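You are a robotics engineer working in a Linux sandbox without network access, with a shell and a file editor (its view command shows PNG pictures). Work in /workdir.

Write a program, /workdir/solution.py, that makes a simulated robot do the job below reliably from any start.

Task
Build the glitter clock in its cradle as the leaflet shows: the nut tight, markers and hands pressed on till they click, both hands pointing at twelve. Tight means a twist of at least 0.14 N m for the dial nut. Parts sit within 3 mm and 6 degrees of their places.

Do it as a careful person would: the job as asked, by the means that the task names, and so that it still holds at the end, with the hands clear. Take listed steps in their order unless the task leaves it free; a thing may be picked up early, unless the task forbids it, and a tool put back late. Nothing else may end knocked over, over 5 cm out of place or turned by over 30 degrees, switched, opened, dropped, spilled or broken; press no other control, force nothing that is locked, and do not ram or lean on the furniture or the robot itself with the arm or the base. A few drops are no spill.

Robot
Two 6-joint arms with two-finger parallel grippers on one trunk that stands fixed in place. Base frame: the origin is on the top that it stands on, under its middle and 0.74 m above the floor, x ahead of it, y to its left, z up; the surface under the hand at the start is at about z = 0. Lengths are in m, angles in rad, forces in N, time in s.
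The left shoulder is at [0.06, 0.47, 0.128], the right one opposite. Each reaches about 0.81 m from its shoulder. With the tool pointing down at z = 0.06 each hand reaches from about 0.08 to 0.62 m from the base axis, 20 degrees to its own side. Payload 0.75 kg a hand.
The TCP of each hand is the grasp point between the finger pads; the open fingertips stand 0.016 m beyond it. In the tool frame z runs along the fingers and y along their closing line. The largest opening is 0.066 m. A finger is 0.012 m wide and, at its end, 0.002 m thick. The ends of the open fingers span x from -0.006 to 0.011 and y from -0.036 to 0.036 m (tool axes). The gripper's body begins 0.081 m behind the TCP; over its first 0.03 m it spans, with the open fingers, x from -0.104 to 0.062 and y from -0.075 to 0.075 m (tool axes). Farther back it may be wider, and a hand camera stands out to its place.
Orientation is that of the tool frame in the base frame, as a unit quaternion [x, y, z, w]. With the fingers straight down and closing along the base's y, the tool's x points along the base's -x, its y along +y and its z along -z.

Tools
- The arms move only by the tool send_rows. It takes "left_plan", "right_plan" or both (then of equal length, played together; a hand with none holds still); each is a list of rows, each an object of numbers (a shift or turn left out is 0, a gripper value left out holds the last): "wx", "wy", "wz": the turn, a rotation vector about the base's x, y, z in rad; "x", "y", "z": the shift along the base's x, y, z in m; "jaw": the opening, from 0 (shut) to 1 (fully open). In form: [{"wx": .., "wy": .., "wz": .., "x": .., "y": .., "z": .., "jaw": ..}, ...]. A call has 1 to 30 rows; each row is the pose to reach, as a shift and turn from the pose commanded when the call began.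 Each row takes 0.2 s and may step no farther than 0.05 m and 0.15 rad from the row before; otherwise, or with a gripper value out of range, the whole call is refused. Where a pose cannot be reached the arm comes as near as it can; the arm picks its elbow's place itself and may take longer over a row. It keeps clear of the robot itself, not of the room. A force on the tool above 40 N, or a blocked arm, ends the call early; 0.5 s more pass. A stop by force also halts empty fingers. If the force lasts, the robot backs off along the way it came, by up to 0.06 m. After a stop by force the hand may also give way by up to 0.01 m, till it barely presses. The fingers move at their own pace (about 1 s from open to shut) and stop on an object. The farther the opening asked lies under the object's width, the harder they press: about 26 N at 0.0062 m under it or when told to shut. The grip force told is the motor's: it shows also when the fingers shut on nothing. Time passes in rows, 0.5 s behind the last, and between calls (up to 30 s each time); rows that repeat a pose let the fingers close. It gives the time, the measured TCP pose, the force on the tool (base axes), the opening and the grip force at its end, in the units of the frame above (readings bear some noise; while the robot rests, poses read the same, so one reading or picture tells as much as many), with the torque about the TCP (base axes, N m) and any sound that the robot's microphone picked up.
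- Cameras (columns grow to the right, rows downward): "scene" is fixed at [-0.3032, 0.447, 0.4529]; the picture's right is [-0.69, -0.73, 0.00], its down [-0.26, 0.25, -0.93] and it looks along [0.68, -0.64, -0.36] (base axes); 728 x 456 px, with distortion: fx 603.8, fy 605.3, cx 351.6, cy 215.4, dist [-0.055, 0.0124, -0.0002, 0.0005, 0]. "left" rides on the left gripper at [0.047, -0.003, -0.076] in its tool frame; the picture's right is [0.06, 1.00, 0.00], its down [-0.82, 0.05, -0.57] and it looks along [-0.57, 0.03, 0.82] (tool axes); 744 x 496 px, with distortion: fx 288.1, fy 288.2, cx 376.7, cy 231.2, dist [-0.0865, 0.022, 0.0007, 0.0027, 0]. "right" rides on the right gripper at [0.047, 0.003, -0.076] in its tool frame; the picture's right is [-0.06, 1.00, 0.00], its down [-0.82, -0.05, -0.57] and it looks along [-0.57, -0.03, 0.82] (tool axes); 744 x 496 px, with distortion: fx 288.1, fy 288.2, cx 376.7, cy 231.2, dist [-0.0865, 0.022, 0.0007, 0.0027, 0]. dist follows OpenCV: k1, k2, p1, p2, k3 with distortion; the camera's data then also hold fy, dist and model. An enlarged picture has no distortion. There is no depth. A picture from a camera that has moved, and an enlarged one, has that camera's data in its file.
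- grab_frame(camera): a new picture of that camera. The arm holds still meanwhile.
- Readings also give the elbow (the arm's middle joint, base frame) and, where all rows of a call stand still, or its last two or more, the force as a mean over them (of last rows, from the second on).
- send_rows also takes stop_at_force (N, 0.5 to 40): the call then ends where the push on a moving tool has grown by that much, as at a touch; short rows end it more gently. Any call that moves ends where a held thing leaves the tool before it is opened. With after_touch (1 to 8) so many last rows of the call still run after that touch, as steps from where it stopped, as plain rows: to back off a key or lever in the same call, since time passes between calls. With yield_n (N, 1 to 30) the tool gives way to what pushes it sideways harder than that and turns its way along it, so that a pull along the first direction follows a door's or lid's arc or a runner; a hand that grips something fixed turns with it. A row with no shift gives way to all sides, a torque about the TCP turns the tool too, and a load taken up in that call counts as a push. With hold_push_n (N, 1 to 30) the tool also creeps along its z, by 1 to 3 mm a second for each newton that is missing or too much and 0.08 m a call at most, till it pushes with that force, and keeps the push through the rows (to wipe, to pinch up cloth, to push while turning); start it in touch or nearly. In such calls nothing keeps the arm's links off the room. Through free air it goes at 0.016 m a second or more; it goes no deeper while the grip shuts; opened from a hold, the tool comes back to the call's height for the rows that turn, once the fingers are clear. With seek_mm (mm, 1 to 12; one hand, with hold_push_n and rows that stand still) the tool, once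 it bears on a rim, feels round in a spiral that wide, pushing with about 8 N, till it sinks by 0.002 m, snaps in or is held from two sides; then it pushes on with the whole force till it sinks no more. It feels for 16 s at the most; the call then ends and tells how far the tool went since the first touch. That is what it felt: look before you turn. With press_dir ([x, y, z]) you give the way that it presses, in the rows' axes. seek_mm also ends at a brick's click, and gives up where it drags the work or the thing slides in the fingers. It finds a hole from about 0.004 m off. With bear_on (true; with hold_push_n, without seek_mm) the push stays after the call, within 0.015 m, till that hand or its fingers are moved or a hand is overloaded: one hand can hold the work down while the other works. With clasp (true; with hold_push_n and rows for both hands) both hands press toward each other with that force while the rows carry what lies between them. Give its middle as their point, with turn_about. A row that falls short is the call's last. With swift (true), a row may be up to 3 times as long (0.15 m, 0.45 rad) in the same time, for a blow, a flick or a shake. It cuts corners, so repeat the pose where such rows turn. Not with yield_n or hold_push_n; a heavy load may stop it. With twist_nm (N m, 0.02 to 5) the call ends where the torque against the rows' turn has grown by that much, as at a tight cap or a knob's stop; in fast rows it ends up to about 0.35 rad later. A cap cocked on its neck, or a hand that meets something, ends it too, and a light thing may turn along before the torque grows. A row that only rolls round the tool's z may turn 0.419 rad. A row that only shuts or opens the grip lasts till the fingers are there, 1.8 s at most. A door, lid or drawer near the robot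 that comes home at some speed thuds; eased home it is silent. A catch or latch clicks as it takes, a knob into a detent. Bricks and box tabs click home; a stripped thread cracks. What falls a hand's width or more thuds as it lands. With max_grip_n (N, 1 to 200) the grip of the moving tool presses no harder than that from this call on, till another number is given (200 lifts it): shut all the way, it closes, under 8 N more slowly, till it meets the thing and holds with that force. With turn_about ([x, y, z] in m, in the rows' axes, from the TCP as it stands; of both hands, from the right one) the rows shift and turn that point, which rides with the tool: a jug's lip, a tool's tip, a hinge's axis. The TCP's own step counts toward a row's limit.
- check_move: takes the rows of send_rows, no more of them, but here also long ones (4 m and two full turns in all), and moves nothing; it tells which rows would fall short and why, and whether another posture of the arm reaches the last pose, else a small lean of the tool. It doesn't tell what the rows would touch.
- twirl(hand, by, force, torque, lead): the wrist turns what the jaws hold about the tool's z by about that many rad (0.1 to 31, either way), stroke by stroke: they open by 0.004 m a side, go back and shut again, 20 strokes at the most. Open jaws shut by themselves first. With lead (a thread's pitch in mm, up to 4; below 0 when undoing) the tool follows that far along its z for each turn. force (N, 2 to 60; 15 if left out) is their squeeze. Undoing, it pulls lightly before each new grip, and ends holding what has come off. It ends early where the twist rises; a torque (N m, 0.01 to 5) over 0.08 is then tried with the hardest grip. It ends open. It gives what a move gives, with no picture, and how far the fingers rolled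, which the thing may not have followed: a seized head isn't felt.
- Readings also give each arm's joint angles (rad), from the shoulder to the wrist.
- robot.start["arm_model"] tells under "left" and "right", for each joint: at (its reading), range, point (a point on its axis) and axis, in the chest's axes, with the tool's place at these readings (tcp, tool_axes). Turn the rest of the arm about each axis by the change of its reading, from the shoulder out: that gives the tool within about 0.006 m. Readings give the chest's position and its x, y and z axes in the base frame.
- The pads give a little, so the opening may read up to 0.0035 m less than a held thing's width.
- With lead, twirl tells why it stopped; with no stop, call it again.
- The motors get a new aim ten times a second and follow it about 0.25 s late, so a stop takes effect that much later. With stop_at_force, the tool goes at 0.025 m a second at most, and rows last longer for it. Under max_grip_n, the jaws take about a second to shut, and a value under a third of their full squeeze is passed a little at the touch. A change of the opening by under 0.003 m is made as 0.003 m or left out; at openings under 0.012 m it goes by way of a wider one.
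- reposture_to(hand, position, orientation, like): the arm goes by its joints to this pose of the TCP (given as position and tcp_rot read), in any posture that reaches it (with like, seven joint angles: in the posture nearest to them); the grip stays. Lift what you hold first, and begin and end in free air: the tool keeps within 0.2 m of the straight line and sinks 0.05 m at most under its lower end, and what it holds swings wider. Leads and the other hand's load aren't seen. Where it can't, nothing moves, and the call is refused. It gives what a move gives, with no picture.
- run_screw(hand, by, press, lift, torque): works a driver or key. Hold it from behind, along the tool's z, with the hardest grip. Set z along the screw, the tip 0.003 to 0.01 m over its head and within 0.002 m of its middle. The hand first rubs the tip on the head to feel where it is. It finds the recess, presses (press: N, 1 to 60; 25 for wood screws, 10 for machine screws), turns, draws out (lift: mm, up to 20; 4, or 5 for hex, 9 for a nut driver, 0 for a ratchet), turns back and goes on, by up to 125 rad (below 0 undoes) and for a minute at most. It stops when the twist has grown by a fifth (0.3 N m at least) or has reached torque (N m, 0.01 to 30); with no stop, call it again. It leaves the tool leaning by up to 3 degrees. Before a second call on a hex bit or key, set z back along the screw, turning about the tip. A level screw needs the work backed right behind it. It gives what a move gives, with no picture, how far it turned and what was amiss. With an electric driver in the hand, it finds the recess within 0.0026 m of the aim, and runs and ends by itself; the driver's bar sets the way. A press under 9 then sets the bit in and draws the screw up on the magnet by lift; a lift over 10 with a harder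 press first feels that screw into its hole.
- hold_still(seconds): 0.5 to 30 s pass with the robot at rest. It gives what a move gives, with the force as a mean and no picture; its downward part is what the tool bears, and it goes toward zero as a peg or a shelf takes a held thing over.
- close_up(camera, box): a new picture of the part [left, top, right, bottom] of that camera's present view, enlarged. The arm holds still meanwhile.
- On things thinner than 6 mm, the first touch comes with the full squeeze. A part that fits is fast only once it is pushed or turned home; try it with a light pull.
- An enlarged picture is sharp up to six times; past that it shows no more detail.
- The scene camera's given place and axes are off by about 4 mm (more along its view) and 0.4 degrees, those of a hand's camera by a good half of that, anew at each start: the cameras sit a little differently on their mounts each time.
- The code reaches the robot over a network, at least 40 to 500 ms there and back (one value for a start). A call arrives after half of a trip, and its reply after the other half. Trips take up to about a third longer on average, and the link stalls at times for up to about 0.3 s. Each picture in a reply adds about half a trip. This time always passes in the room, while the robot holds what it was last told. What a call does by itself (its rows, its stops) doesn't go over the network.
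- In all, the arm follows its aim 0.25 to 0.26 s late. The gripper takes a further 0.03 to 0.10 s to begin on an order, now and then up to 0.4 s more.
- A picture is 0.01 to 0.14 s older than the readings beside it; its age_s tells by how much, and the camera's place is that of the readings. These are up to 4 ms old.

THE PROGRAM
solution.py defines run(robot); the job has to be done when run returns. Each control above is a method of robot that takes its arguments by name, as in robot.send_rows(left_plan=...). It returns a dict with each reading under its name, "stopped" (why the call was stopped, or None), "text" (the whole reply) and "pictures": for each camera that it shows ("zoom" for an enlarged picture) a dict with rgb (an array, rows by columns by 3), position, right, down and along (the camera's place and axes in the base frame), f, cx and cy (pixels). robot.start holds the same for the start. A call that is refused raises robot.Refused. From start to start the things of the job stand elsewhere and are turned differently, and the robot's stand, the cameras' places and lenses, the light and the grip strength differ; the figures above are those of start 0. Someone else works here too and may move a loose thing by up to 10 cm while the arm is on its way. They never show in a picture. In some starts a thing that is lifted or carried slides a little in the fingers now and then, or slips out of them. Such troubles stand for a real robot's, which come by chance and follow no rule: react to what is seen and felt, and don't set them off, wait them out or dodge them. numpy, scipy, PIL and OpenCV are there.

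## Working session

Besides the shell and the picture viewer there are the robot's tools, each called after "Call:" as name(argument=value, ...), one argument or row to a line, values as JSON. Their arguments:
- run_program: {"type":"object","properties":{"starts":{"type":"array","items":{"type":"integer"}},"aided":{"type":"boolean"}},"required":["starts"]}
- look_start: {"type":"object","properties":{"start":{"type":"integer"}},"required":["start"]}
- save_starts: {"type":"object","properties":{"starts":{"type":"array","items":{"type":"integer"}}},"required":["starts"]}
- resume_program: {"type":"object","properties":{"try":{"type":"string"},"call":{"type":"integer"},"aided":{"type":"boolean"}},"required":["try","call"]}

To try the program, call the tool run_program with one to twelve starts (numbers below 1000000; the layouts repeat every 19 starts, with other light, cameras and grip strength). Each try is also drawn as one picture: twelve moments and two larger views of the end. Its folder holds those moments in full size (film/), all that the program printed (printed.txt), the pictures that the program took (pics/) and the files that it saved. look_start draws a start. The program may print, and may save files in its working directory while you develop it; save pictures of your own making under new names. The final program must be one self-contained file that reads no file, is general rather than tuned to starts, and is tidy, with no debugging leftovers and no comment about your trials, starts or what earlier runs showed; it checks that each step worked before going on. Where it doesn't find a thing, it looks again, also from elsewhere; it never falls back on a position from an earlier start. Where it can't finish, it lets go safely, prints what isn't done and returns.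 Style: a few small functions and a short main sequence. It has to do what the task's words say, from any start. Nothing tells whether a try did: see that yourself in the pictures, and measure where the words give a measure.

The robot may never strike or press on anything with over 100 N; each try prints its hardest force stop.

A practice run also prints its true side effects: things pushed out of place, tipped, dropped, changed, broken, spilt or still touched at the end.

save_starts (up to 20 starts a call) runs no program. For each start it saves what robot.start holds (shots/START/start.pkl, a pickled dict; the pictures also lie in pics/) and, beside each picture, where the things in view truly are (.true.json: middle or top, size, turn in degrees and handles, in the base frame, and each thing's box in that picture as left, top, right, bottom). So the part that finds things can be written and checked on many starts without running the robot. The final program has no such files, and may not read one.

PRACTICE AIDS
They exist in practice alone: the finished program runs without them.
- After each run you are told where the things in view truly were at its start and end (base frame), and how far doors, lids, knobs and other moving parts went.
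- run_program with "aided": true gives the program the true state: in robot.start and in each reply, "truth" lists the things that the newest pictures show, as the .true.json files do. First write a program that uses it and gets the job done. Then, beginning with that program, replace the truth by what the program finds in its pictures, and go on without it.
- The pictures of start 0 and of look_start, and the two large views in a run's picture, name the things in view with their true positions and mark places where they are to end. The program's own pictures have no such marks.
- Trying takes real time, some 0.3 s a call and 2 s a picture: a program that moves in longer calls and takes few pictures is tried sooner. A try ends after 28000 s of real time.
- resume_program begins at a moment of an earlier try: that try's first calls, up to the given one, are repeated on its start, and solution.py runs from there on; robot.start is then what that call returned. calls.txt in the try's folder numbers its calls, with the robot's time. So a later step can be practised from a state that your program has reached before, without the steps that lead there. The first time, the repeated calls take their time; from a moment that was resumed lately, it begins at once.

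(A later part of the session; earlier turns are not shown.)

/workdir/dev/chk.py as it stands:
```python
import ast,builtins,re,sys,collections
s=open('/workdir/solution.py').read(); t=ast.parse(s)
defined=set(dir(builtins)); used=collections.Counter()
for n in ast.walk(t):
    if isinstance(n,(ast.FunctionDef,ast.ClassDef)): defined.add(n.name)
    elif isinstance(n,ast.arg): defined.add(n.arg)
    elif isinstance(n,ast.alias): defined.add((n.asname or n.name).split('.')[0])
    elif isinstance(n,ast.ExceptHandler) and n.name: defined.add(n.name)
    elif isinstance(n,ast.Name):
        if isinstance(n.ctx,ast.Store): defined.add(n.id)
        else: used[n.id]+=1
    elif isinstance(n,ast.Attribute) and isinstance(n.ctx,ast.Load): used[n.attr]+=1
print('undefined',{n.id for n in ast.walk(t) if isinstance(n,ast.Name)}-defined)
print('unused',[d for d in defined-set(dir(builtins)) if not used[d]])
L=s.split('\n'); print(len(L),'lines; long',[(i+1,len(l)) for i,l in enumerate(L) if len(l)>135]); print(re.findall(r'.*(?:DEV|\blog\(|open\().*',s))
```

View /tmp/m1.png

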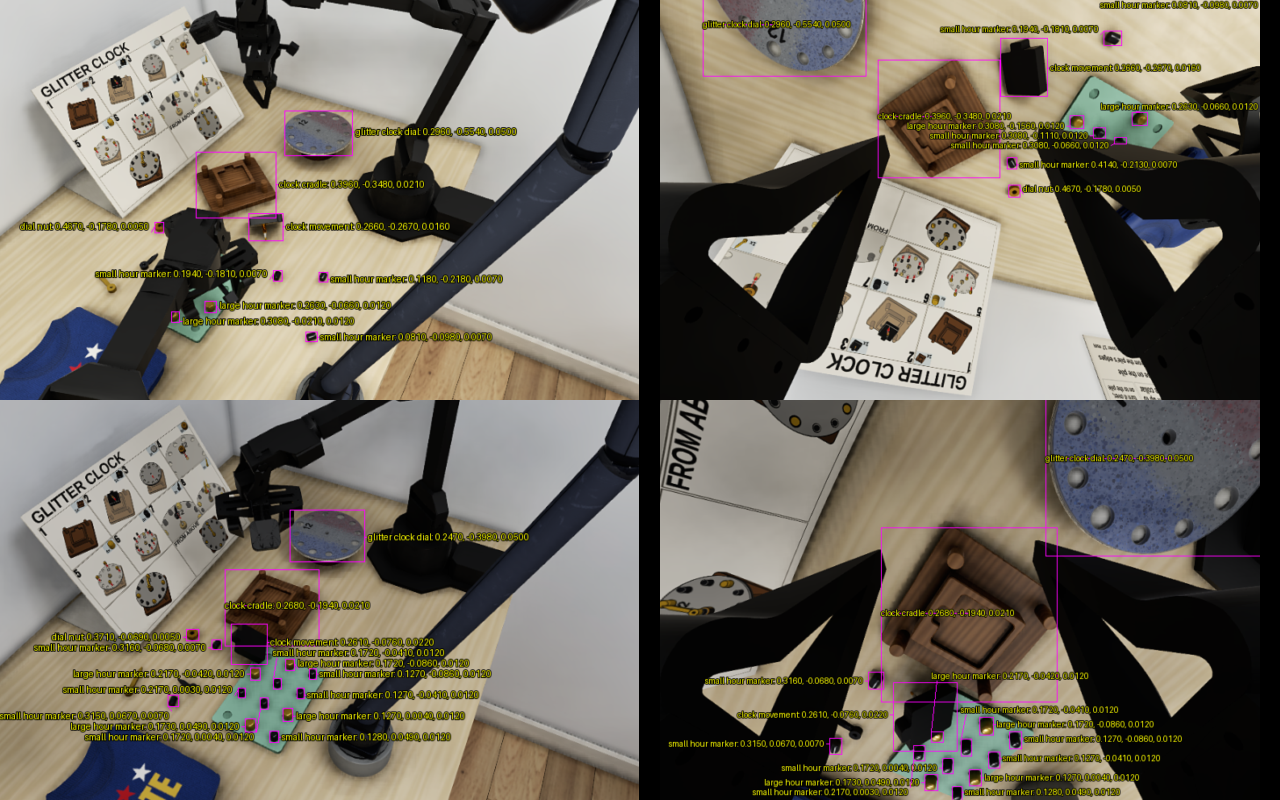

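```bash
cd /workdir; for f in $(grep -l "movement has slipped" runs/0[3-6]*/log.txt); do grep -q INDUCED $f && continue; echo "== $f"; grep -B6 -A4 -m1 "movement has slipped" $f | cut -c1-130 | grep -v "settle\|view\|adjust"; done; sed -n '/^MOVEMENT = /,/^DIAL = /p;/^def lying/,/^TOPPLED/p;/^SHAFT/p;/^LYING/p;/^OVERTURNED/,/^TOPPLED/p' dev/src/b_vision.py; sed -n 190,225p dev/src/b_vision.py
```

```text
== runs/044_start7/log.txt
  pic 32 call 70 t 128.5
  pic 33 call 72 t 130.8
  pic 34 call 74 t 133.8
  pic 35 call 76 t 135.9
  pic 36 call 78 t 138.1
  MOVED tray [318.9   5.3   0.0] [319.3  24.1  -0.5] 0.8769715644261507
TROUBLE the movement the movement has slipped out of the fingers
  pic 37 call 81 t 145.9
  pic 38 call 83 t 148.0
  pic 39 call 85 t 150.9
  pic 40 call 87 t 153.2
== runs/051_start21/log.txt
  pic 38 call 94 t 184.7
  pic 39 call 96 t 187.2
  pic 40 call 98 t 189.8
  pic 41 call 100 t 192.7
  pic 42 call 102 t 195.0
  pic 43 call 104 t 197.4
TROUBLE the movement the movement has slipped out of the fingers
  pic 44 call 107 t 204.6
  pic 45 call 109 t 206.9
  pic 46 call 111 t 210.1
  pic 47 call 113 t 212.6
== runs/051_start22/log.txt
  pic 38 call 98 t 188.8
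  pic 39 call 100 t 191.2
  pic 40 call 102 t 193.6
  pic 41 call 104 t 196.5
  pic 42 call 106 t 198.6
  pic 43 call 108 t 200.8
TROUBLE the movement the movement has slipped out of the fingers
  pic 44 call 111 t 208.0
  pic 45 call 113 t 210.2
  pic 46 call 115 t 213.1
  pic 47 call 117 t 215.5
== runs/054_start24/log.txt
  plan movement right 1.1 0.0
  pic 34 call 77 t 178.6
   hover [ -0.4  -0.0   0.0   0.4   0.2   1.2] 0.57
   down [  1.2   0.7   2.7   3.4  -2.8   1.3]
   gripped 0.0547 [  2.0   0.8   3.1   3.5  -5.6  -1.5]
  [86 send_rows] stopped in row 6 (right hand): the held thing left the tool; the commanded pose is now the measured one []
TROUBLE the movement the movement has slipped out of the fingers
  pic 35 call 89 t 207.4
  pic 36 call 91 t 210.3
  pic 37 call 93 t 214.1
  pic 38 call 95 t 217.2
== runs/068_start41/log.txt
   hover [ -0.1   0.3   0.2  -3.2   1.9   0.9] 0.65
   down [  0.9   1.6   1.4   2.9   0.2   0.8]
   gripped 0.0547 [ -0.2  -0.9  -1.2   1.3  -1.4   0.6]
  pic 35 call 85 t 161.5
   hold [  0.7   0.3  -0.1   3.8   2.6  -1.8] 0.71 108 0.0547
  [86 send_rows] stopped in row 18 (right hand): the held thing left the tool; the commanded pose is now the measured one []
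TROUBLE the movement the movement has slipped out of the fingers
  pic 36 call 91 t 178.6
  pic 37 call 93 t 180.7
  pic 38 call 95 t 183.6
  pic 39 call 97 t 185.9
== runs/068_start44/log.txt
   hold [ -0.1   0.0  -0.1   4.9   5.6   0.8] 0.59 94 0.0549
  pic 37 call 89 t 169.0
   sight [  0.0   0.0  -0.0   0.0   0.0  -0.0] 0.0 0
TROUBLE the movement the cradle is no longer where it was
  pic 38 call 92 t 176.1
  [93 send_rows] stopped in row 6 (right hand): the held thing left the tool; the commanded pose is now the measured one ['heard: 
TROUBLE the movement the movement has slipped out of the fingers
  pic 39 call 96 t 182.4
  pic 40 call 98 t 184.6
  pic 41 call 100 t 187.5
  pic 42 call 102 t 189.8
SHAFT = Shape("shaft", gold, [lathe((4, 16), (4, 33.3), (3.3, 34)), lathe((1.5, 42.5), (1.5, 48), (1, 48.5))])
MOVEMENT = Shape("movement", black, [slab(56, 56, 3, (0, 16)), slab(18, 20, 3, (0, 16), at=(0, 28))], extras=[SHAFT])
DIAL = Shape("dial", pale, [lathe((80, 1.5), (79.8, 9.6), sides=120)],
LYING = [laid("lying", shape, pose((0, -shape.height / 2, shape.radius)) @ spin(0, -np.pi / 2)) for shape in (LARGE, SMALL)]
OVERTURNED = [laid("overturned", hand, pose((0, 0, 8.8 * MM)) @ spin(0, -5 * DEG) @ spin(1, np.pi)) for hand in HANDS]
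EDGEWISE = [laid(f"edgewise ({side})", hand, pose((-side * 4.15 * MM, 0, HUB.radius)) @ spin(0, -6 * DEG) @ spin(1, side * np.pi / 2))
            for hand in HANDS for side in (-1, 1)]
TOPPLED = LYING + OVERTURNED + EDGEWISE
HOUR_HAND = Shape("hour hand", black, clock_hand((3.5, 5), (4.35, 23.7), (0.8, 35.85)))
MINUTE_HAND = Shape("minute hand", gold, clock_hand((3.4, 5), (4.25, 42.1), (0.8, 54.1)))
HUB = Shape("hub", gold, MINUTE_HAND.solids[:1])
ROUND, HANDS = [NUT, LARGE, SMALL], [HOUR_HAND, MINUTE_HAND]
LYING = [laid("lying", shape, pose((0, -shape.height / 2, shape.radius)) @ spin(0, -np.pi / 2)) for shape in (LARGE, SMALL)]
OVERTURNED = [laid("overturned", hand, pose((0, 0, 8.8 * MM)) @ spin(0, -5 * DEG) @ spin(1, np.pi)) for hand in HANDS]
EDGEWISE = [laid(f"edgewise ({side})", hand, pose((-side * 4.15 * MM, 0, HUB.radius)) @ spin(0, -6 * DEG) @ spin(1, side * np.pi / 2))
            for hand in HANDS for side in (-1, 1)]
TOPPLED = LYING + OVERTURNED + EDGEWISE


# ---------------------------------------------------------------- fitting a shape to its edges

def contour(picture, shape, frame, count):
    """Points on the shape's outline and marks, their outward normals in the picture, and which are marks."""
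    pieces = list(shape.solids) + list(shape.marks)
    hulls = []
    for piece in pieces:
        pixels = picture.project(moved(frame, piece))
        order = cv2.convexHull(pixels.astype(np.float32), returnPoints=False)[:, 0]
        steps = np.roll(pixels[order], -1, 0) - pixels[order]
        lengths = norm(steps, axis=1) + 1e-9
        hulls.append((piece[order], pixels[order], steps[:, ::-1] * (1, -1) / lengths[:, None], lengths))
    spacing = sum(hull[3].sum() for hull in hulls) / count
    found = []
    for index, (corners, _, normals, lengths) in enumerate(hulls):
        ends = np.r_[0, np.cumsum(lengths)]
        along = np.interp(np.arange(spacing / 2, ends[-1], spacing), ends, np.arange(len(ends)))
        edge = along.astype(int)
        points = corners[edge] + (np.roll(corners, -1, 0) - corners)[edge] * (along - edge)[:, None]
        keep, is_mark = np.ones(len(points), bool), index >= len(shape.solids)
        pixels = picture.project(moved(frame, points))
        for other, (_, outer, sides, _) in enumerate(hulls[:len(shape.solids)]):
            if other != index and not is_mark:
                keep &= (pixels @ sides.T - (outer * sides).sum(1)).max(1) > 1.5
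        found.append(np.c_[points, normals[edge], np.full(len(points), is_mark)][keep])
```

```bash
cd /workdir/dev; cat /workdir/solution.py; wc -l src/*; ls /workdir/runs | tail -20
```

```text
import sys; sys.path.insert(0,'/workdir/dev')
from x3 import *
cv2.setNumThreads(1); LIMIT[:]=1500,2500; quiet('settle','adjust','view')
_settle=Arm.settle; N=[{65:3,46:1,52:2,57:2}.get(START,0)]
def settle(self,tool,*a):
    _settle(self,tool,*a)
    if self.load and self.load.shape is DIAL and N[0]>0:
        N[0]-=1
        if N[0]==0:
            load=self.load; self.load=None; self.play(self.joints[None],2,self.width+0.008); self.play(self.joints[None],3,0); self.load=load; log('INDUCED DROP dial'); self.note(self.reply)
Arm.settle=settle
def run(robot):
    robot,st,R,L=begin(robot)
    DROPS[:]={50:[[MOVEMENT,1,.6],[DIAL,1,.5]],51:[[MOVEMENT,1,.9],[DIAL,2,.4]],53:[[MOVEMENT,1,.3],[DIAL,1,.9]],54:[[MOVEMENT,1,.75],[DIAL,2,.8]],52:[[MOVEMENT,1,.8]],57:[[MOVEMENT,1,.5]]}.get(START,[])
    for i in (0,1,2):
        if not attempt(R,*STEPS[i]): log('FAILED',STEPS[i][0]); return
        st['done']=i+1; checkpoint(robot,f's{i:02d}',st)
    log('FINISHED',robot.t,robot.n)
      0 src/__pycache__
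    111 src/a_geom.py
    377 src/b_vision.py
    275 src/c_arm.py
    165 src/d_scene.py
     96 src/e_survey.py
    261 src/f_parts.py
    370 src/g_skills.py
    282 src/h_job.py
   1937 total
069_start60
069_start61
069_start62
069_start63
069_start64
069_start65
069_start66
069_start67
069_start68
069_start69
069_start70
069_start71
070_start46
070_start50
070_start51
070_start52
070_start53
070_start54
070_start57
070_start65wc: src/__pycache__: Is a directory
```

```bash
cd /workdir/dev; python3 build.py /workdir/solution.py; python3 chk.py; wc /workdir/solution.py; cat src/a_geom.py src/b_vision.py
```

```text
1906 lines; longest 135
undefined set()
unused ['__init__', 'run', '_']
1906 lines; long []
['        logs = np.log(((self.rgb if rgb is None else rgb) + 3) / (self.white + 3).astype(np.float32))', '    grey = np.log(picture.sample(pixels)[..., 1] + 10)', '    chroma = np.log(rgb[:, ::2] / rgb[:, 1:2])', '    light = np.log(picture.sample(picture.project(moved(frame, MM * np.dstack([x, y, 35 + 0 * x]))))[..., 0] + 10)', '        votes = votes + np.log(0.02 + cv2.remap(layer, pixels.astype(np.float32), None, cv2.INTER_LINEAR))']
 1905 12351 97147 /workdir/solution.py
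import collections
import copy
import itertools

import cv2
import numpy as np
from scipy.optimize import least_squares
from scipy.spatial.transform import Rotation

MM = 0.001
DEG = np.pi / 180
inv = np.linalg.inv
norm = np.linalg.norm


# ---------------------------------------------------------------- poses (4 x 4, also stacked)

def pose(position=(0, 0, 0), axes=np.eye(3)):
    position, axes = np.asarray(position, float), np.asarray(axes, float)
    result = np.zeros(np.broadcast_shapes(position.shape[:-1], axes.shape[:-2]) + (4, 4))
    result[..., :3, :3], result[..., :3, 3], result[..., 3, 3] = axes, position, 1
    return result


def spin(axis, angle):
    """The turn about coordinate axis 0, 1 or 2."""
    result = pose(np.zeros(np.shape(angle) + (3,)))
    i, j = (axis + 1) % 3, (axis + 2) % 3
    result[..., i, i] = result[..., j, j] = np.cos(angle)
    result[..., j, i], result[..., i, j] = np.sin(angle), -np.sin(angle)
    return result


def turns(count):
    return spin(2, np.arange(count) * 2 * np.pi / count)


def from_vector(vector):
    """The pose for a shift followed by a rotation vector."""
    vector = np.array(vector, float)
    return pose(vector[..., :3], Rotation.from_rotvec(vector[..., 3:]).as_matrix())


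def to_vector(frame):
    return np.concatenate([frame[..., :3, 3], Rotation.from_matrix(frame[..., :3, :3]).as_rotvec()], -1)


def moved(frame, points):
    return points @ np.swapaxes(frame[..., :3, :3], -1, -2) + frame[..., None, :3, 3]


def difference(goal, start):
    """Shift and turn from one pose to another, in the base's axes."""
    turn = goal[..., :3, :3] @ np.swapaxes(start[..., :3, :3], -1, -2)
    return to_vector(pose(goal[..., :3, 3] - start[..., :3, 3], turn))


def raised(frame, height):
    return pose((0, 0, height)) @ frame


def heading(frame):
    return np.arctan2(frame[1, 0], frame[0, 0])


def levelled(frame, level):
    return pose((*frame[:2, 3], level)) @ spin(2, heading(frame))


def wrapped(angle):
    return (angle + np.pi) % (2 * np.pi) - np.pi


def downward(yaw, pitch=0.0):
    """The tool pointing down with its camera behind it, seen along yaw; pitch swings the fingers ahead."""
    return spin(2, yaw) @ spin(1, np.pi - np.asarray(pitch))


# ---------------------------------------------------------------- kinematics

# The program's tool frame lies between the fingertips: TIP is its place in the frame of the TCP.
UPPER_ARM, FOREARM, TIP = np.array([0.05955, 0, 0.3]), 0.3, np.array([0.0028, 0, 0.016])
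HAND = TIP + (0, 0, 0.1997)
LINKS = [(2, pose()), (1, pose(UPPER_ARM)), (1, pose((FOREARM, 0, 0))), (0, pose()), (1, pose()),
         (0, spin(1, np.pi / 2) @ pose(HAND))]
JOINT_LOW = np.array([-2.0, -1.2, -1.1, -1.9, 0.2, -2.9])
JOINT_HIGH = np.array([2.0, 1.17, 1.45, 1.9, 2.1, 2.9])


def link_frames(joints, shoulder):
    """The frame at the end of each link; the last one is the tool's."""
    frames = [pose(shoulder)]
    for index, (axis, link) in enumerate(LINKS):
        frames.append(frames[-1] @ spin(axis, joints[..., index]) @ link)
    return frames[1:]


def solve_joints(tool, shoulder, stretch=0.9999):
    """Elbow-up joint angles for a tool pose; out of reach, those of the arm stretched toward it."""
    wrist = tool[..., :3, 3] - tool[..., :3, :3] @ HAND - shoulder
    upper, bend, span = norm(UPPER_ARM), np.arctan2(UPPER_ARM[0], UPPER_ARM[2]), norm(wrist, axis=-1)
    chord = np.clip(span, 0.05, stretch * (upper + FOREARM))
    at_shoulder = np.arccos((upper ** 2 + chord ** 2 - FOREARM ** 2) / (2 * upper * chord))
    at_elbow = np.arccos((upper ** 2 + FOREARM ** 2 - chord ** 2) / (2 * upper * FOREARM))
    waist = np.arctan2(wrist[..., 1], wrist[..., 0])
    lean = np.arccos(wrist[..., 2] / span) - at_shoulder - bend
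    elbow = np.pi / 2 - at_elbow + bend
    rest = spin(1, -lean - elbow) @ spin(2, -waist) @ tool @ spin(1, -np.pi / 2)
    return np.stack([waist, lean, elbow, np.arctan2(rest[..., 1, 0], -rest[..., 2, 0]),
                     np.arccos(np.clip(rest[..., 0, 0], -1, 1)),
                     np.arctan2(rest[..., 0, 1], rest[..., 0, 2])], -1)
from a_geom import *  # DEV


# ---------------------------------------------------------------- pictures and colours

def camera_pose(data):
    axes = np.array([data["right"], data["down"], data["along"]]).T
    return pose(data["position"], Rotation.from_matrix(axes).as_matrix())


def ramp(value, low, high):
    return np.clip((value - low) / (high - low), 0, 1)


# How much a colour looks like a material. Its arguments are logarithms, all zero for the bare table.
def green(red, blue, light):
    return ramp(-red, 0.12, 0.28) * ramp(blue, 0.5, 0.3) * ramp(light, -1.5, -1.1)


def brown(red, blue, light):
    return ramp(red, 0.1, 0.24) * ramp(red + 0.3 * blue, 0.0, 0.1) * ramp(blue, 0.1, -0.05)


def gold(red, blue, light):
    return ramp(blue, -0.2, -0.5) * ramp(red + 0.3 * blue, 0.1, 0.0)


def jet(red, blue, light):
    """Black that stands out even on a dimly lit dial."""
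    return ramp(light, -1.0, -1.4) * ramp(blue, -0.5, -0.25)


def black(red, blue, light):
    return ramp(light - 2.5 * np.clip(blue, 0, 0.2), -0.65, -1.15) * ramp(blue, -0.5, -0.25) + jet(red, blue, light) / 2


def pale(red, blue, light):
    return ramp(blue + 0.4 * red, 0.04, 0.12) * ramp(blue, 0.9, 0.7) * ramp(light, -1.5, -1.1)


def navy(red, blue, light):
    return ramp(blue, 0.6, 0.8)


def plain(red, blue, light):
    return ramp(light, -1.0, -0.6) * ramp(abs(red), 0.2, 0.14) * ramp(blue, -0.25, -0.15) * ramp(blue, 0.6, 0.4)


def paleness(red, blue, light):
    return np.clip(blue + 0.4 * red, -0.05, 0.15)


class Picture:
    """A picture with its camera's true pose and the colour that the table has in that camera."""

    def __init__(self, data, camera, tint=(1, 1, 1), fingers=()):
        self.rgb = cv2.GaussianBlur(data["rgb"].astype(np.float32), (0, 0), 0.8)
        self.size = np.array(self.rgb.shape[1::-1])
        self.focal = np.array([data["f"], data.get("fy", data["f"])])
        self.centre = np.array([data["cx"], data["cy"]])
        self.lens = np.array(data.get("dist", np.zeros(5)), float)
        self.camera = camera
        self.white = np.array(tint) * np.percentile(self.rgb[::8, ::8, 1], 80)
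        self.clear = ~self.covered_by(fingers)

    def covered_by(self, solids):
        mask = np.zeros(self.rgb.shape[:2], np.uint8)
        for solid in solids:
            ahead = solid[(solid - self.camera[:3, 3]) @ self.camera[:3, 2] > 0.005]
            if len(ahead) > 2:
                cv2.fillConvexPoly(mask, cv2.convexHull(self.project(ahead).astype(np.int32)), 1)
        return mask > 0

    def hide(self, solids, in_front=()):
        """Leave out these convex solids and what lies behind them."""
        self.clear = self.clear & (self.covered_by(in_front) | ~self.covered_by(solids))

    def project(self, points):
        local = (points - self.camera[:3, 3]) @ self.camera[:3, :3]
        flat = local[..., :2] / np.maximum(local[..., 2:], 0.005)
        square = np.minimum((flat ** 2).sum(-1, keepdims=True), 4)
        k1, k2, p1, p2 = self.lens[:4]
        skew = np.array([p2, p1])
        bent = flat * (1 + square * (k1 + square * k2) + 2 * (flat @ skew)[..., None]) + square * skew
        return bent * self.focal + self.centre

    def on_level(self, pixels, height):
        """Where the rays of these pixels meet a level plane."""
        matrix = np.array([[self.focal[0], 0, self.centre[0]], [0, self.focal[1], self.centre[1]], [0, 0, 1]])
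        flat = cv2.undistortPoints(np.array(pixels, float).reshape(-1, 1, 2), matrix, self.lens)[:, 0]
        rays = np.c_[flat, np.ones(len(flat))] @ self.camera[:3, :3].T
        return self.camera[:3, 3] + rays * (height - self.camera[2, 3]) / np.minimum(rays[:, 2:], -0.01)

    def sample(self, pixels):
        return cv2.remap(self.rgb, pixels.astype(np.float32), None, cv2.INTER_LINEAR)

    def shows(self, pixels):
        """Which pixels lie in the picture, clear of the fingers."""
        spots = np.clip(pixels, 0, self.size - 1)
        return (spots == pixels).all(-1) & self.clear[spots[..., 1].astype(int), spots[..., 0].astype(int)]

    def likeness(self, material, rgb=None):
        logs = np.log(((self.rgb if rgb is None else rgb) + 3) / (self.white + 3).astype(np.float32))
        return material(logs[..., 0] - logs[..., 1], logs[..., 2] - logs[..., 1], logs[..., 1])

    def pixels_per_metre(self, point):
        return self.focal[0] / max((point - self.camera[:3, 3]) @ self.camera[:3, 2], 0.01)


# ---------------------------------------------------------------- shapes of the parts (sizes in mm)

def lathe(*profile, at=(0, 0), sides=32):
    """Points of a round solid from (radius, height) pairs."""
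    angles = np.arange(sides) * 2 * np.pi / sides
    return MM * np.array([(at[0] + radius * np.cos(a), at[1] + radius * np.sin(a), z)
                          for radius, z in profile for a in angles])


def slab(width, length, corner, heights, at=(0, 0)):
    """Points of a plate with round corners."""
    points = lathe(*[(corner, z) for z in heights])
    outward = np.sign(np.round(points[:, :2], 9) + 1e-12 * points[:, 1::-1])
    points[:, :2] += MM * (outward * (width / 2 - corner, length / 2 - corner) + at)
    return points


class Shape:
    """A part: convex solids that make its outline, closed lines marked on its top, and pieces of another colour.

    A part in another attitude is a shape of its own, which knows its `kind` and how that is laid in it.
    """

    def __init__(self, name, material, solids, marks=(), extras=(), kind=None, laying=pose()):
        self.name, self.material, self.solids, self.marks = name, material, solids, marks
        self.extras, self.kind, self.laying, self.pattern = extras, kind or self, laying, None
        self.bulk = [solid for piece in (self, *extras) for solid in piece.solids]
        points = np.vstack(solids)
        self.radius, self.height = norm(points[:, :2], axis=1).max(), points[:, 2].max()
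        self.middle, self.size = (points.max(0) + points.min(0)) / 2, np.ptp(points, axis=0)
        self.blocks = []
        for solid in self.bulk:
            middle, half = (solid.max(0) + solid.min(0))[:2] / 2, np.ptp(solid, axis=0)[:2] / 2
            corner = min((half.sum() - np.abs(solid[:, :2] - middle).sum(1).max()) / (2 - 2 ** 0.5), *half)
            self.blocks.append((middle, half - corner, corner, solid[:, 2].max()))

    def distance(self, points):
        """How far points in the shape's own frame are from it and from all that lies under it."""
        gaps = []
        for middle, core, corner, top in self.blocks:
            beside = norm(np.maximum(np.abs(points[..., :2] - middle) - core, 0), axis=-1) - corner
            gaps.append(outside(beside, points[..., 2] - top))
        return np.min(gaps, 0)


def outside(beside, above):
    return np.where((beside > 0) & (above > 0), np.hypot(beside, above), np.maximum(beside, above))


def marker(radius, height):
    return [lathe((radius - 0.85, 0), (radius, 0.85), (radius, height - 2.2), (radius - 1.05, height - 0.6),
                  (radius - 3.2, height))]


def laid(name, shape, laying):
    """The shape of a part in another attitude."""
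    return Shape(f"{name} {shape.name}", shape.material, [moved(laying, solid) for solid in shape.solids], kind=shape, laying=laying)


def clock_hand(*blade):
    corners = [(side * x, y, z) for x, y in blade for side in (-1, 1) for z in (0, 3.8)]
    return [lathe((7.9, 0), (7.9, 8.3)), MM * np.array(corners)]


def socket_place(hour):
    return 66 * np.array([np.sin(hour * np.pi / 6), np.cos(hour * np.pi / 6)])


TRAY = Shape("tray", green, [slab(130, 175, 7, (6.9, 7))])
CRADLE = Shape("cradle", brown, [slab(140, 140, 9, (0, 13.7)), slab(73, 83, 3, (13, 35), at=(0, 5))]
               + [lathe((6.8, 13), (6.8, 42), at=at) for at in itertools.product((-50, 50), repeat=2)])
SHAFT = Shape("shaft", gold, [lathe((4, 16), (4, 33.3), (3.3, 34)), lathe((1.5, 42.5), (1.5, 48), (1, 48.5))])
MOVEMENT = Shape("movement", black, [slab(56, 56, 3, (0, 16)), slab(18, 20, 3, (0, 16), at=(0, 28))], extras=[SHAFT])
DIAL = Shape("dial", pale, [lathe((80, 1.5), (79.8, 9.6), sides=120)],
             [lathe((7.13 if hour % 3 else 8.7, 10), at=socket_place(hour)) for hour in range(12)])
NUMERAL = slab(26, 20, 2, (10,), at=(0, 46))
NUT = Shape("nut", gold, [lathe((10.9, 0), (10.9, 8.8))])
LARGE = Shape("large marker", gold, marker(7.9, 16))
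SMALL = Shape("small marker", black, marker(6.3, 15.8))
POCKETED = Shape("small marker in a pocket", black, [*SMALL.solids, lathe((7.5, 2.9), (7.5, 3))], kind=SMALL)
HOUR_HAND = Shape("hour hand", black, clock_hand((3.5, 5), (4.35, 23.7), (0.8, 35.85)))
MINUTE_HAND = Shape("minute hand", gold, clock_hand((3.4, 5), (4.25, 42.1), (0.8, 54.1)))
HUB = Shape("hub", gold, MINUTE_HAND.solids[:1])
ROUND, HANDS = [NUT, LARGE, SMALL], [HOUR_HAND, MINUTE_HAND]
LYING = [laid("lying", shape, pose((0, -shape.height / 2, shape.radius)) @ spin(0, -np.pi / 2)) for shape in (LARGE, SMALL)]
OVERTURNED = [laid("overturned", hand, pose((0, 0, 8.8 * MM)) @ spin(0, -5 * DEG) @ spin(1, np.pi)) for hand in HANDS]
EDGEWISE = [laid(f"edgewise ({side})", hand, pose((-side * 4.15 * MM, 0, HUB.radius)) @ spin(0, -6 * DEG) @ spin(1, side * np.pi / 2))
            for hand in HANDS for side in (-1, 1)]
TOPPLED = LYING + OVERTURNED + EDGEWISE


# ---------------------------------------------------------------- fitting a shape to its edges

def contour(picture, shape, frame, count):
    """Points on the shape's outline and marks, their outward normals in the picture, and which are marks."""
    pieces = list(shape.solids) + list(shape.marks)
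    hulls = []
    for piece in pieces:
        pixels = picture.project(moved(frame, piece))
        order = cv2.convexHull(pixels.astype(np.float32), returnPoints=False)[:, 0]
        steps = np.roll(pixels[order], -1, 0) - pixels[order]
        lengths = norm(steps, axis=1) + 1e-9
        hulls.append((piece[order], pixels[order], steps[:, ::-1] * (1, -1) / lengths[:, None], lengths))
    spacing = sum(hull[3].sum() for hull in hulls) / count
    found = []
    for index, (corners, _, normals, lengths) in enumerate(hulls):
        ends = np.r_[0, np.cumsum(lengths)]
        along = np.interp(np.arange(spacing / 2, ends[-1], spacing), ends, np.arange(len(ends)))
        edge = along.astype(int)
        points = corners[edge] + (np.roll(corners, -1, 0) - corners)[edge] * (along - edge)[:, None]
        keep, is_mark = np.ones(len(points), bool), index >= len(shape.solids)
        pixels = picture.project(moved(frame, points))
        for other, (_, outer, sides, _) in enumerate(hulls[:len(shape.solids)]):
            if other != index and not is_mark:
                keep &= (pixels @ sides.T - (outer * sides).sum(1)).max(1) > 1.5
        found.append(np.c_[points, normals[edge], np.full(len(points), is_mark)][keep])
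    found = np.vstack(found)
    return found[:, :3], found[:, 3:5], found[:, 5] > 0


def find_edges(picture, material, pixels, normals, is_mark, reach):
    """How far along each normal the material ends, how clearly, and whether that spot is in view."""
    stride = max(1.0, reach / 14)
    offsets = np.arange(-17, 18) * stride
    line = pixels[:, None] + offsets[:, None] * normals[:, None]
    across = stride * normals[:, None, ::-1] * (1, -1)
    colours = np.mean([picture.sample(line + side * across) for side in (-1.5, 0, 1.5)], 0)
    like, shown = picture.likeness(material, colours), picture.shows(line)
    step = norm(colours[:, 4:-2] - colours[:, 2:-4], axis=2) / picture.white[1]
    lit = ramp(colours[:, 6:, 1] / picture.white[1], 0.15, 0.3)
    ending = np.where(is_mark[:, None], 0.5, np.clip(like[:, :-6] - like[:, 6:], 0, 1)) * lit
    score = step * ending * shown[:, 6:] * shown[:, :-6] * ramp(np.abs(offsets[3:-3]), 1.5 * reach + 1, reach / 3)
    best = score.argmax(1)[:, None]
    near = np.clip(best + np.arange(-2, 3), 0, score.shape[1] - 1)
    peak = np.take_along_axis(step, near, 1)
    peak = np.maximum(peak - peak.max(1, keepdims=True) / 2, 0) + 1e-9
    shift = (offsets[3:-3][near] * peak).sum(1) / peak.sum(1)
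    return shift, ramp(score.max(1), 0.01, 0.08), shown[:, 14] & shown[:, 20]


FACE = 10 * MM
PATTERN_STEP, PATCH = 0.3 * MM, 14


def pattern_in(picture, frame, margin=0):
    """The fine glitter pattern on the dial's face as this picture shows it; NaN where it is hidden."""
    axis = np.arange(-270 - margin, 271 + margin) * PATTERN_STEP
    face = np.stack([*np.meshgrid(axis[::10], axis[::10]), np.full((len(axis[::10]),) * 2, FACE)], -1)
    index = np.stack(np.meshgrid(*[np.arange(len(axis), dtype=np.float32) / 10] * 2), -1)
    pixels = cv2.remap(picture.project(moved(frame, face)).astype(np.float32), index, None, cv2.INTER_LINEAR)
    grey = np.log(picture.sample(pixels)[..., 1] + 10)
    detail = np.clip(cv2.GaussianBlur(grey, (0, 0), 0.8) - cv2.GaussianBlur(grey, (0, 0), 5), -0.15, 0.15)
    return np.where(picture.shows(pixels), detail, np.nan)


def find_patches(picture, pattern, frame, reach):
    """Points of the dial's face, the points where their patches of pattern seem to be, and how sure that is."""
    span = int(reach / PATTERN_STEP) + 2
    margin = 10 * (span // 10 + 1)
    seen, found = pattern_in(picture, frame, margin), []
    for row, column in itertools.product(range(PATCH + 14, 520, 22), repeat=2):
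        point = (np.array([column, row]) - 270) * PATTERN_STEP
        patch = pattern[row - PATCH:row + PATCH + 1, column - PATCH:column + PATCH + 1]
        if np.isnan(patch).any() or np.isnan(seen[row + margin, column + margin]):
            continue
        window = seen[row + margin - PATCH - span:row + margin + PATCH + span + 1,
                      column + margin - PATCH - span:column + margin + PATCH + span + 1]
        score = cv2.matchTemplate(np.nan_to_num(window), patch, cv2.TM_CCOEFF_NORMED)
        i, j = np.add(np.unravel_index(score[1:-1, 1:-1].argmax(), (2 * span - 1,) * 2), 1)
        sides = np.array([[score[i, j - 1], score[i - 1, j]], [score[i, j + 1], score[i + 1, j]]])
        fraction = np.clip((sides[1] - sides[0]) / np.maximum(4 * score[i, j] - 2 * sides.sum(0), 1e-6), -1, 1)
        shifted = point + (np.array([j, i]) - span + fraction) * PATTERN_STEP
        found.append([*point, FACE, *shifted, FACE, ramp(score[i, j], 0.4, 0.65)])
    found = np.reshape(found, (-1, 7))
    return found[:, :3], found[:, 3:6], found[:, 6]


class Fit:
    """A shape's pose fitted to pictures, searching ever less far (`reaches`, mm) round its edges or pattern.

    `slack` tells how far (mm, degrees) the shape may plausibly be from the guess, along the axes of `pivot`,
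    a frame fixed to the shape.
    """

    def __init__(self, pictures, shape, guess, slack, reaches, count=160, pivot=pose()):
        self.pictures, self.shape, self.pose, self.pivot = pictures, shape, guess, pivot
        spread = np.array(slack) * np.repeat([MM, DEG], 3)
        trust = 4 if shape.pattern is None else 1
        pieces = [(shape, count)] + [(extra, count / 3) for extra in shape.extras]
        for reach in np.array(reaches) * MM:
            rows = np.vstack([self.equations(picture, reach, *piece) for picture in pictures for piece in pieces])
            slopes, gaps, clarity, shown = rows[:, :6], rows[:, 6], rows[:, 7], rows[:, 8]
            drift, change = to_vector(inv(guess @ pivot) @ self.pose @ pivot), np.zeros(6)
            for tolerance in np.maximum(reach / np.array([1, 2, 3, 4, 6]), 0.12 * MM):
                weights = clarity / (1 + ((gaps - slopes @ change) / tolerance) ** 2) ** 2 / (trust * tolerance) ** 2
                self.information = slopes.T * weights @ slopes
                change = np.linalg.solve(self.information + np.diag(spread ** -2.0),
                                         slopes.T * weights @ gaps - drift / spread ** 2)
            self.pose = self.changed(change)
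        self.support = (clarity / (1 + ((gaps - slopes @ change) / (reach / 3)) ** 4)).sum()
        self.match = self.support / max(shown.sum(), count / 5)

    def changed(self, change):
        return self.pose @ self.pivot @ from_vector(change) @ inv(self.pivot)

    def equations(self, picture, reach, shape, count):
        scale = picture.pixels_per_metre(self.pose[:3, 3])
        if shape.pattern is None:
            points, normals, is_mark = contour(picture, shape, self.pose, count)
            pixels = picture.project(moved(self.pose, points))
            shift, clarity, shown = find_edges(picture, shape.material, pixels, normals, is_mark, reach * scale)
        else:
            points, found, clarity = find_patches(picture, shape.pattern, self.pose, reach)
            shift = (picture.project(moved(self.pose, found)) - picture.project(moved(self.pose, points))).ravel()
            normals = np.tile(np.eye(2), (len(points), 1))
            points, clarity, shown = np.repeat(points, 2, 0), np.repeat(clarity, 2), np.ones(len(shift))
        nudged = picture.project(moved(self.changed(np.eye(7, 6) * 1e-6), points))
        slopes = ((nudged[:6] - nudged[6]) * normals).sum(2).T / 1e-6
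        return np.c_[slopes / scale, shift / scale, clarity, shown]


def learn_pattern(pictures, frame):
    """The dial's pattern between its sockets, pooled from pictures of it in this pose."""
    views = np.ma.masked_invalid([pattern_in(picture, frame) for picture in pictures])
    pattern = np.ma.median(views, 0).filled(np.nan).astype(np.float32)
    x, y = np.meshgrid(*[np.arange(-270, 271) * PATTERN_STEP / MM] * 2)
    for middle, radius in [((0, 0), 5)] + [(socket_place(hour), 7) for hour in range(12)]:
        pattern[np.hypot(x - middle[0], y - middle[1]) < radius] = np.nan
    pattern[np.hypot(x, y) > 79] = np.nan
    return pattern


# ---------------------------------------------------------------- finding things in a wide picture

class Blob:
    """A patch of one material, measured on a level plane."""

    def __init__(self, picture, outline, height):
        self.edge = picture.on_level(outline, height)[:, :2].astype(np.float32)
        middle, sides, angle = cv2.minAreaRect(self.edge)
        self.middle, self.width, self.length = np.array(middle), min(sides), max(sides)
        self.direction = (angle + 90 * (sides[1] > sides[0])) * DEG
        self.area = cv2.contourArea(self.edge)
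        self.slant = np.arctan2(norm(self.middle - picture.camera[:2, 3]), picture.camera[2, 3] - height)
        self.colours = picture.sample((outline + outline.mean(0))[None] / 2)
        self.whole = picture.shows(outline[:, None] + np.array([(3, 0), (-3, 0), (0, 3), (0, -3)])).all()


def blobs(picture, material, height, smallest, neck=1):
    """Patches of a material that are at least `smallest` across, parted where less than `neck` pixels join them."""
    mask = ((picture.likeness(material) > 0.5) & picture.clear).astype(np.uint8)
    cv2.drawContours(mask, cv2.findContours(mask, cv2.RETR_EXTERNAL, cv2.CHAIN_APPROX_NONE)[0], -1, 1, cv2.FILLED)
    mask = cv2.morphologyEx(mask, cv2.MORPH_OPEN, cv2.getStructuringElement(cv2.MORPH_ELLIPSE, (neck, neck)))
    outlines = cv2.findContours(mask, cv2.RETR_EXTERNAL, cv2.CHAIN_APPROX_NONE)[0]
    found = [Blob(picture, outline[:, 0], height) for outline in outlines if len(outline) > 16]
    return [blob for blob in found if blob.area > smallest ** 2 and blob.slant < 62 * DEG]


def table_tint(pictures):
    """The commonest colour in the upper part of these raw pictures, with green as 1."""
    rgb = np.vstack([cv2.blur(data["rgb"].astype(np.float32), (3, 3))[:170:4, ::4].reshape(-1, 3)
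                     for data in pictures]) + 3
    rgb = rgb[rgb[:, 1] > np.percentile(rgb[:, 1], 30)]
    chroma = np.log(rgb[:, ::2] / rgb[:, 1:2])
    counts, reds, blues = np.histogram2d(*chroma.T, bins=[np.arange(-0.3, 0.5, 0.02), np.arange(-0.7, 0.2, 0.02)])
    i, j = np.unravel_index(cv2.GaussianBlur(counts, (0, 0), 1).argmax(), counts.shape)
    red, blue = np.median(chroma[norm(chroma - (reds[i] + 0.01, blues[j] + 0.01), axis=1) < 0.06], 0)
    return np.exp([red, 0, blue])
```

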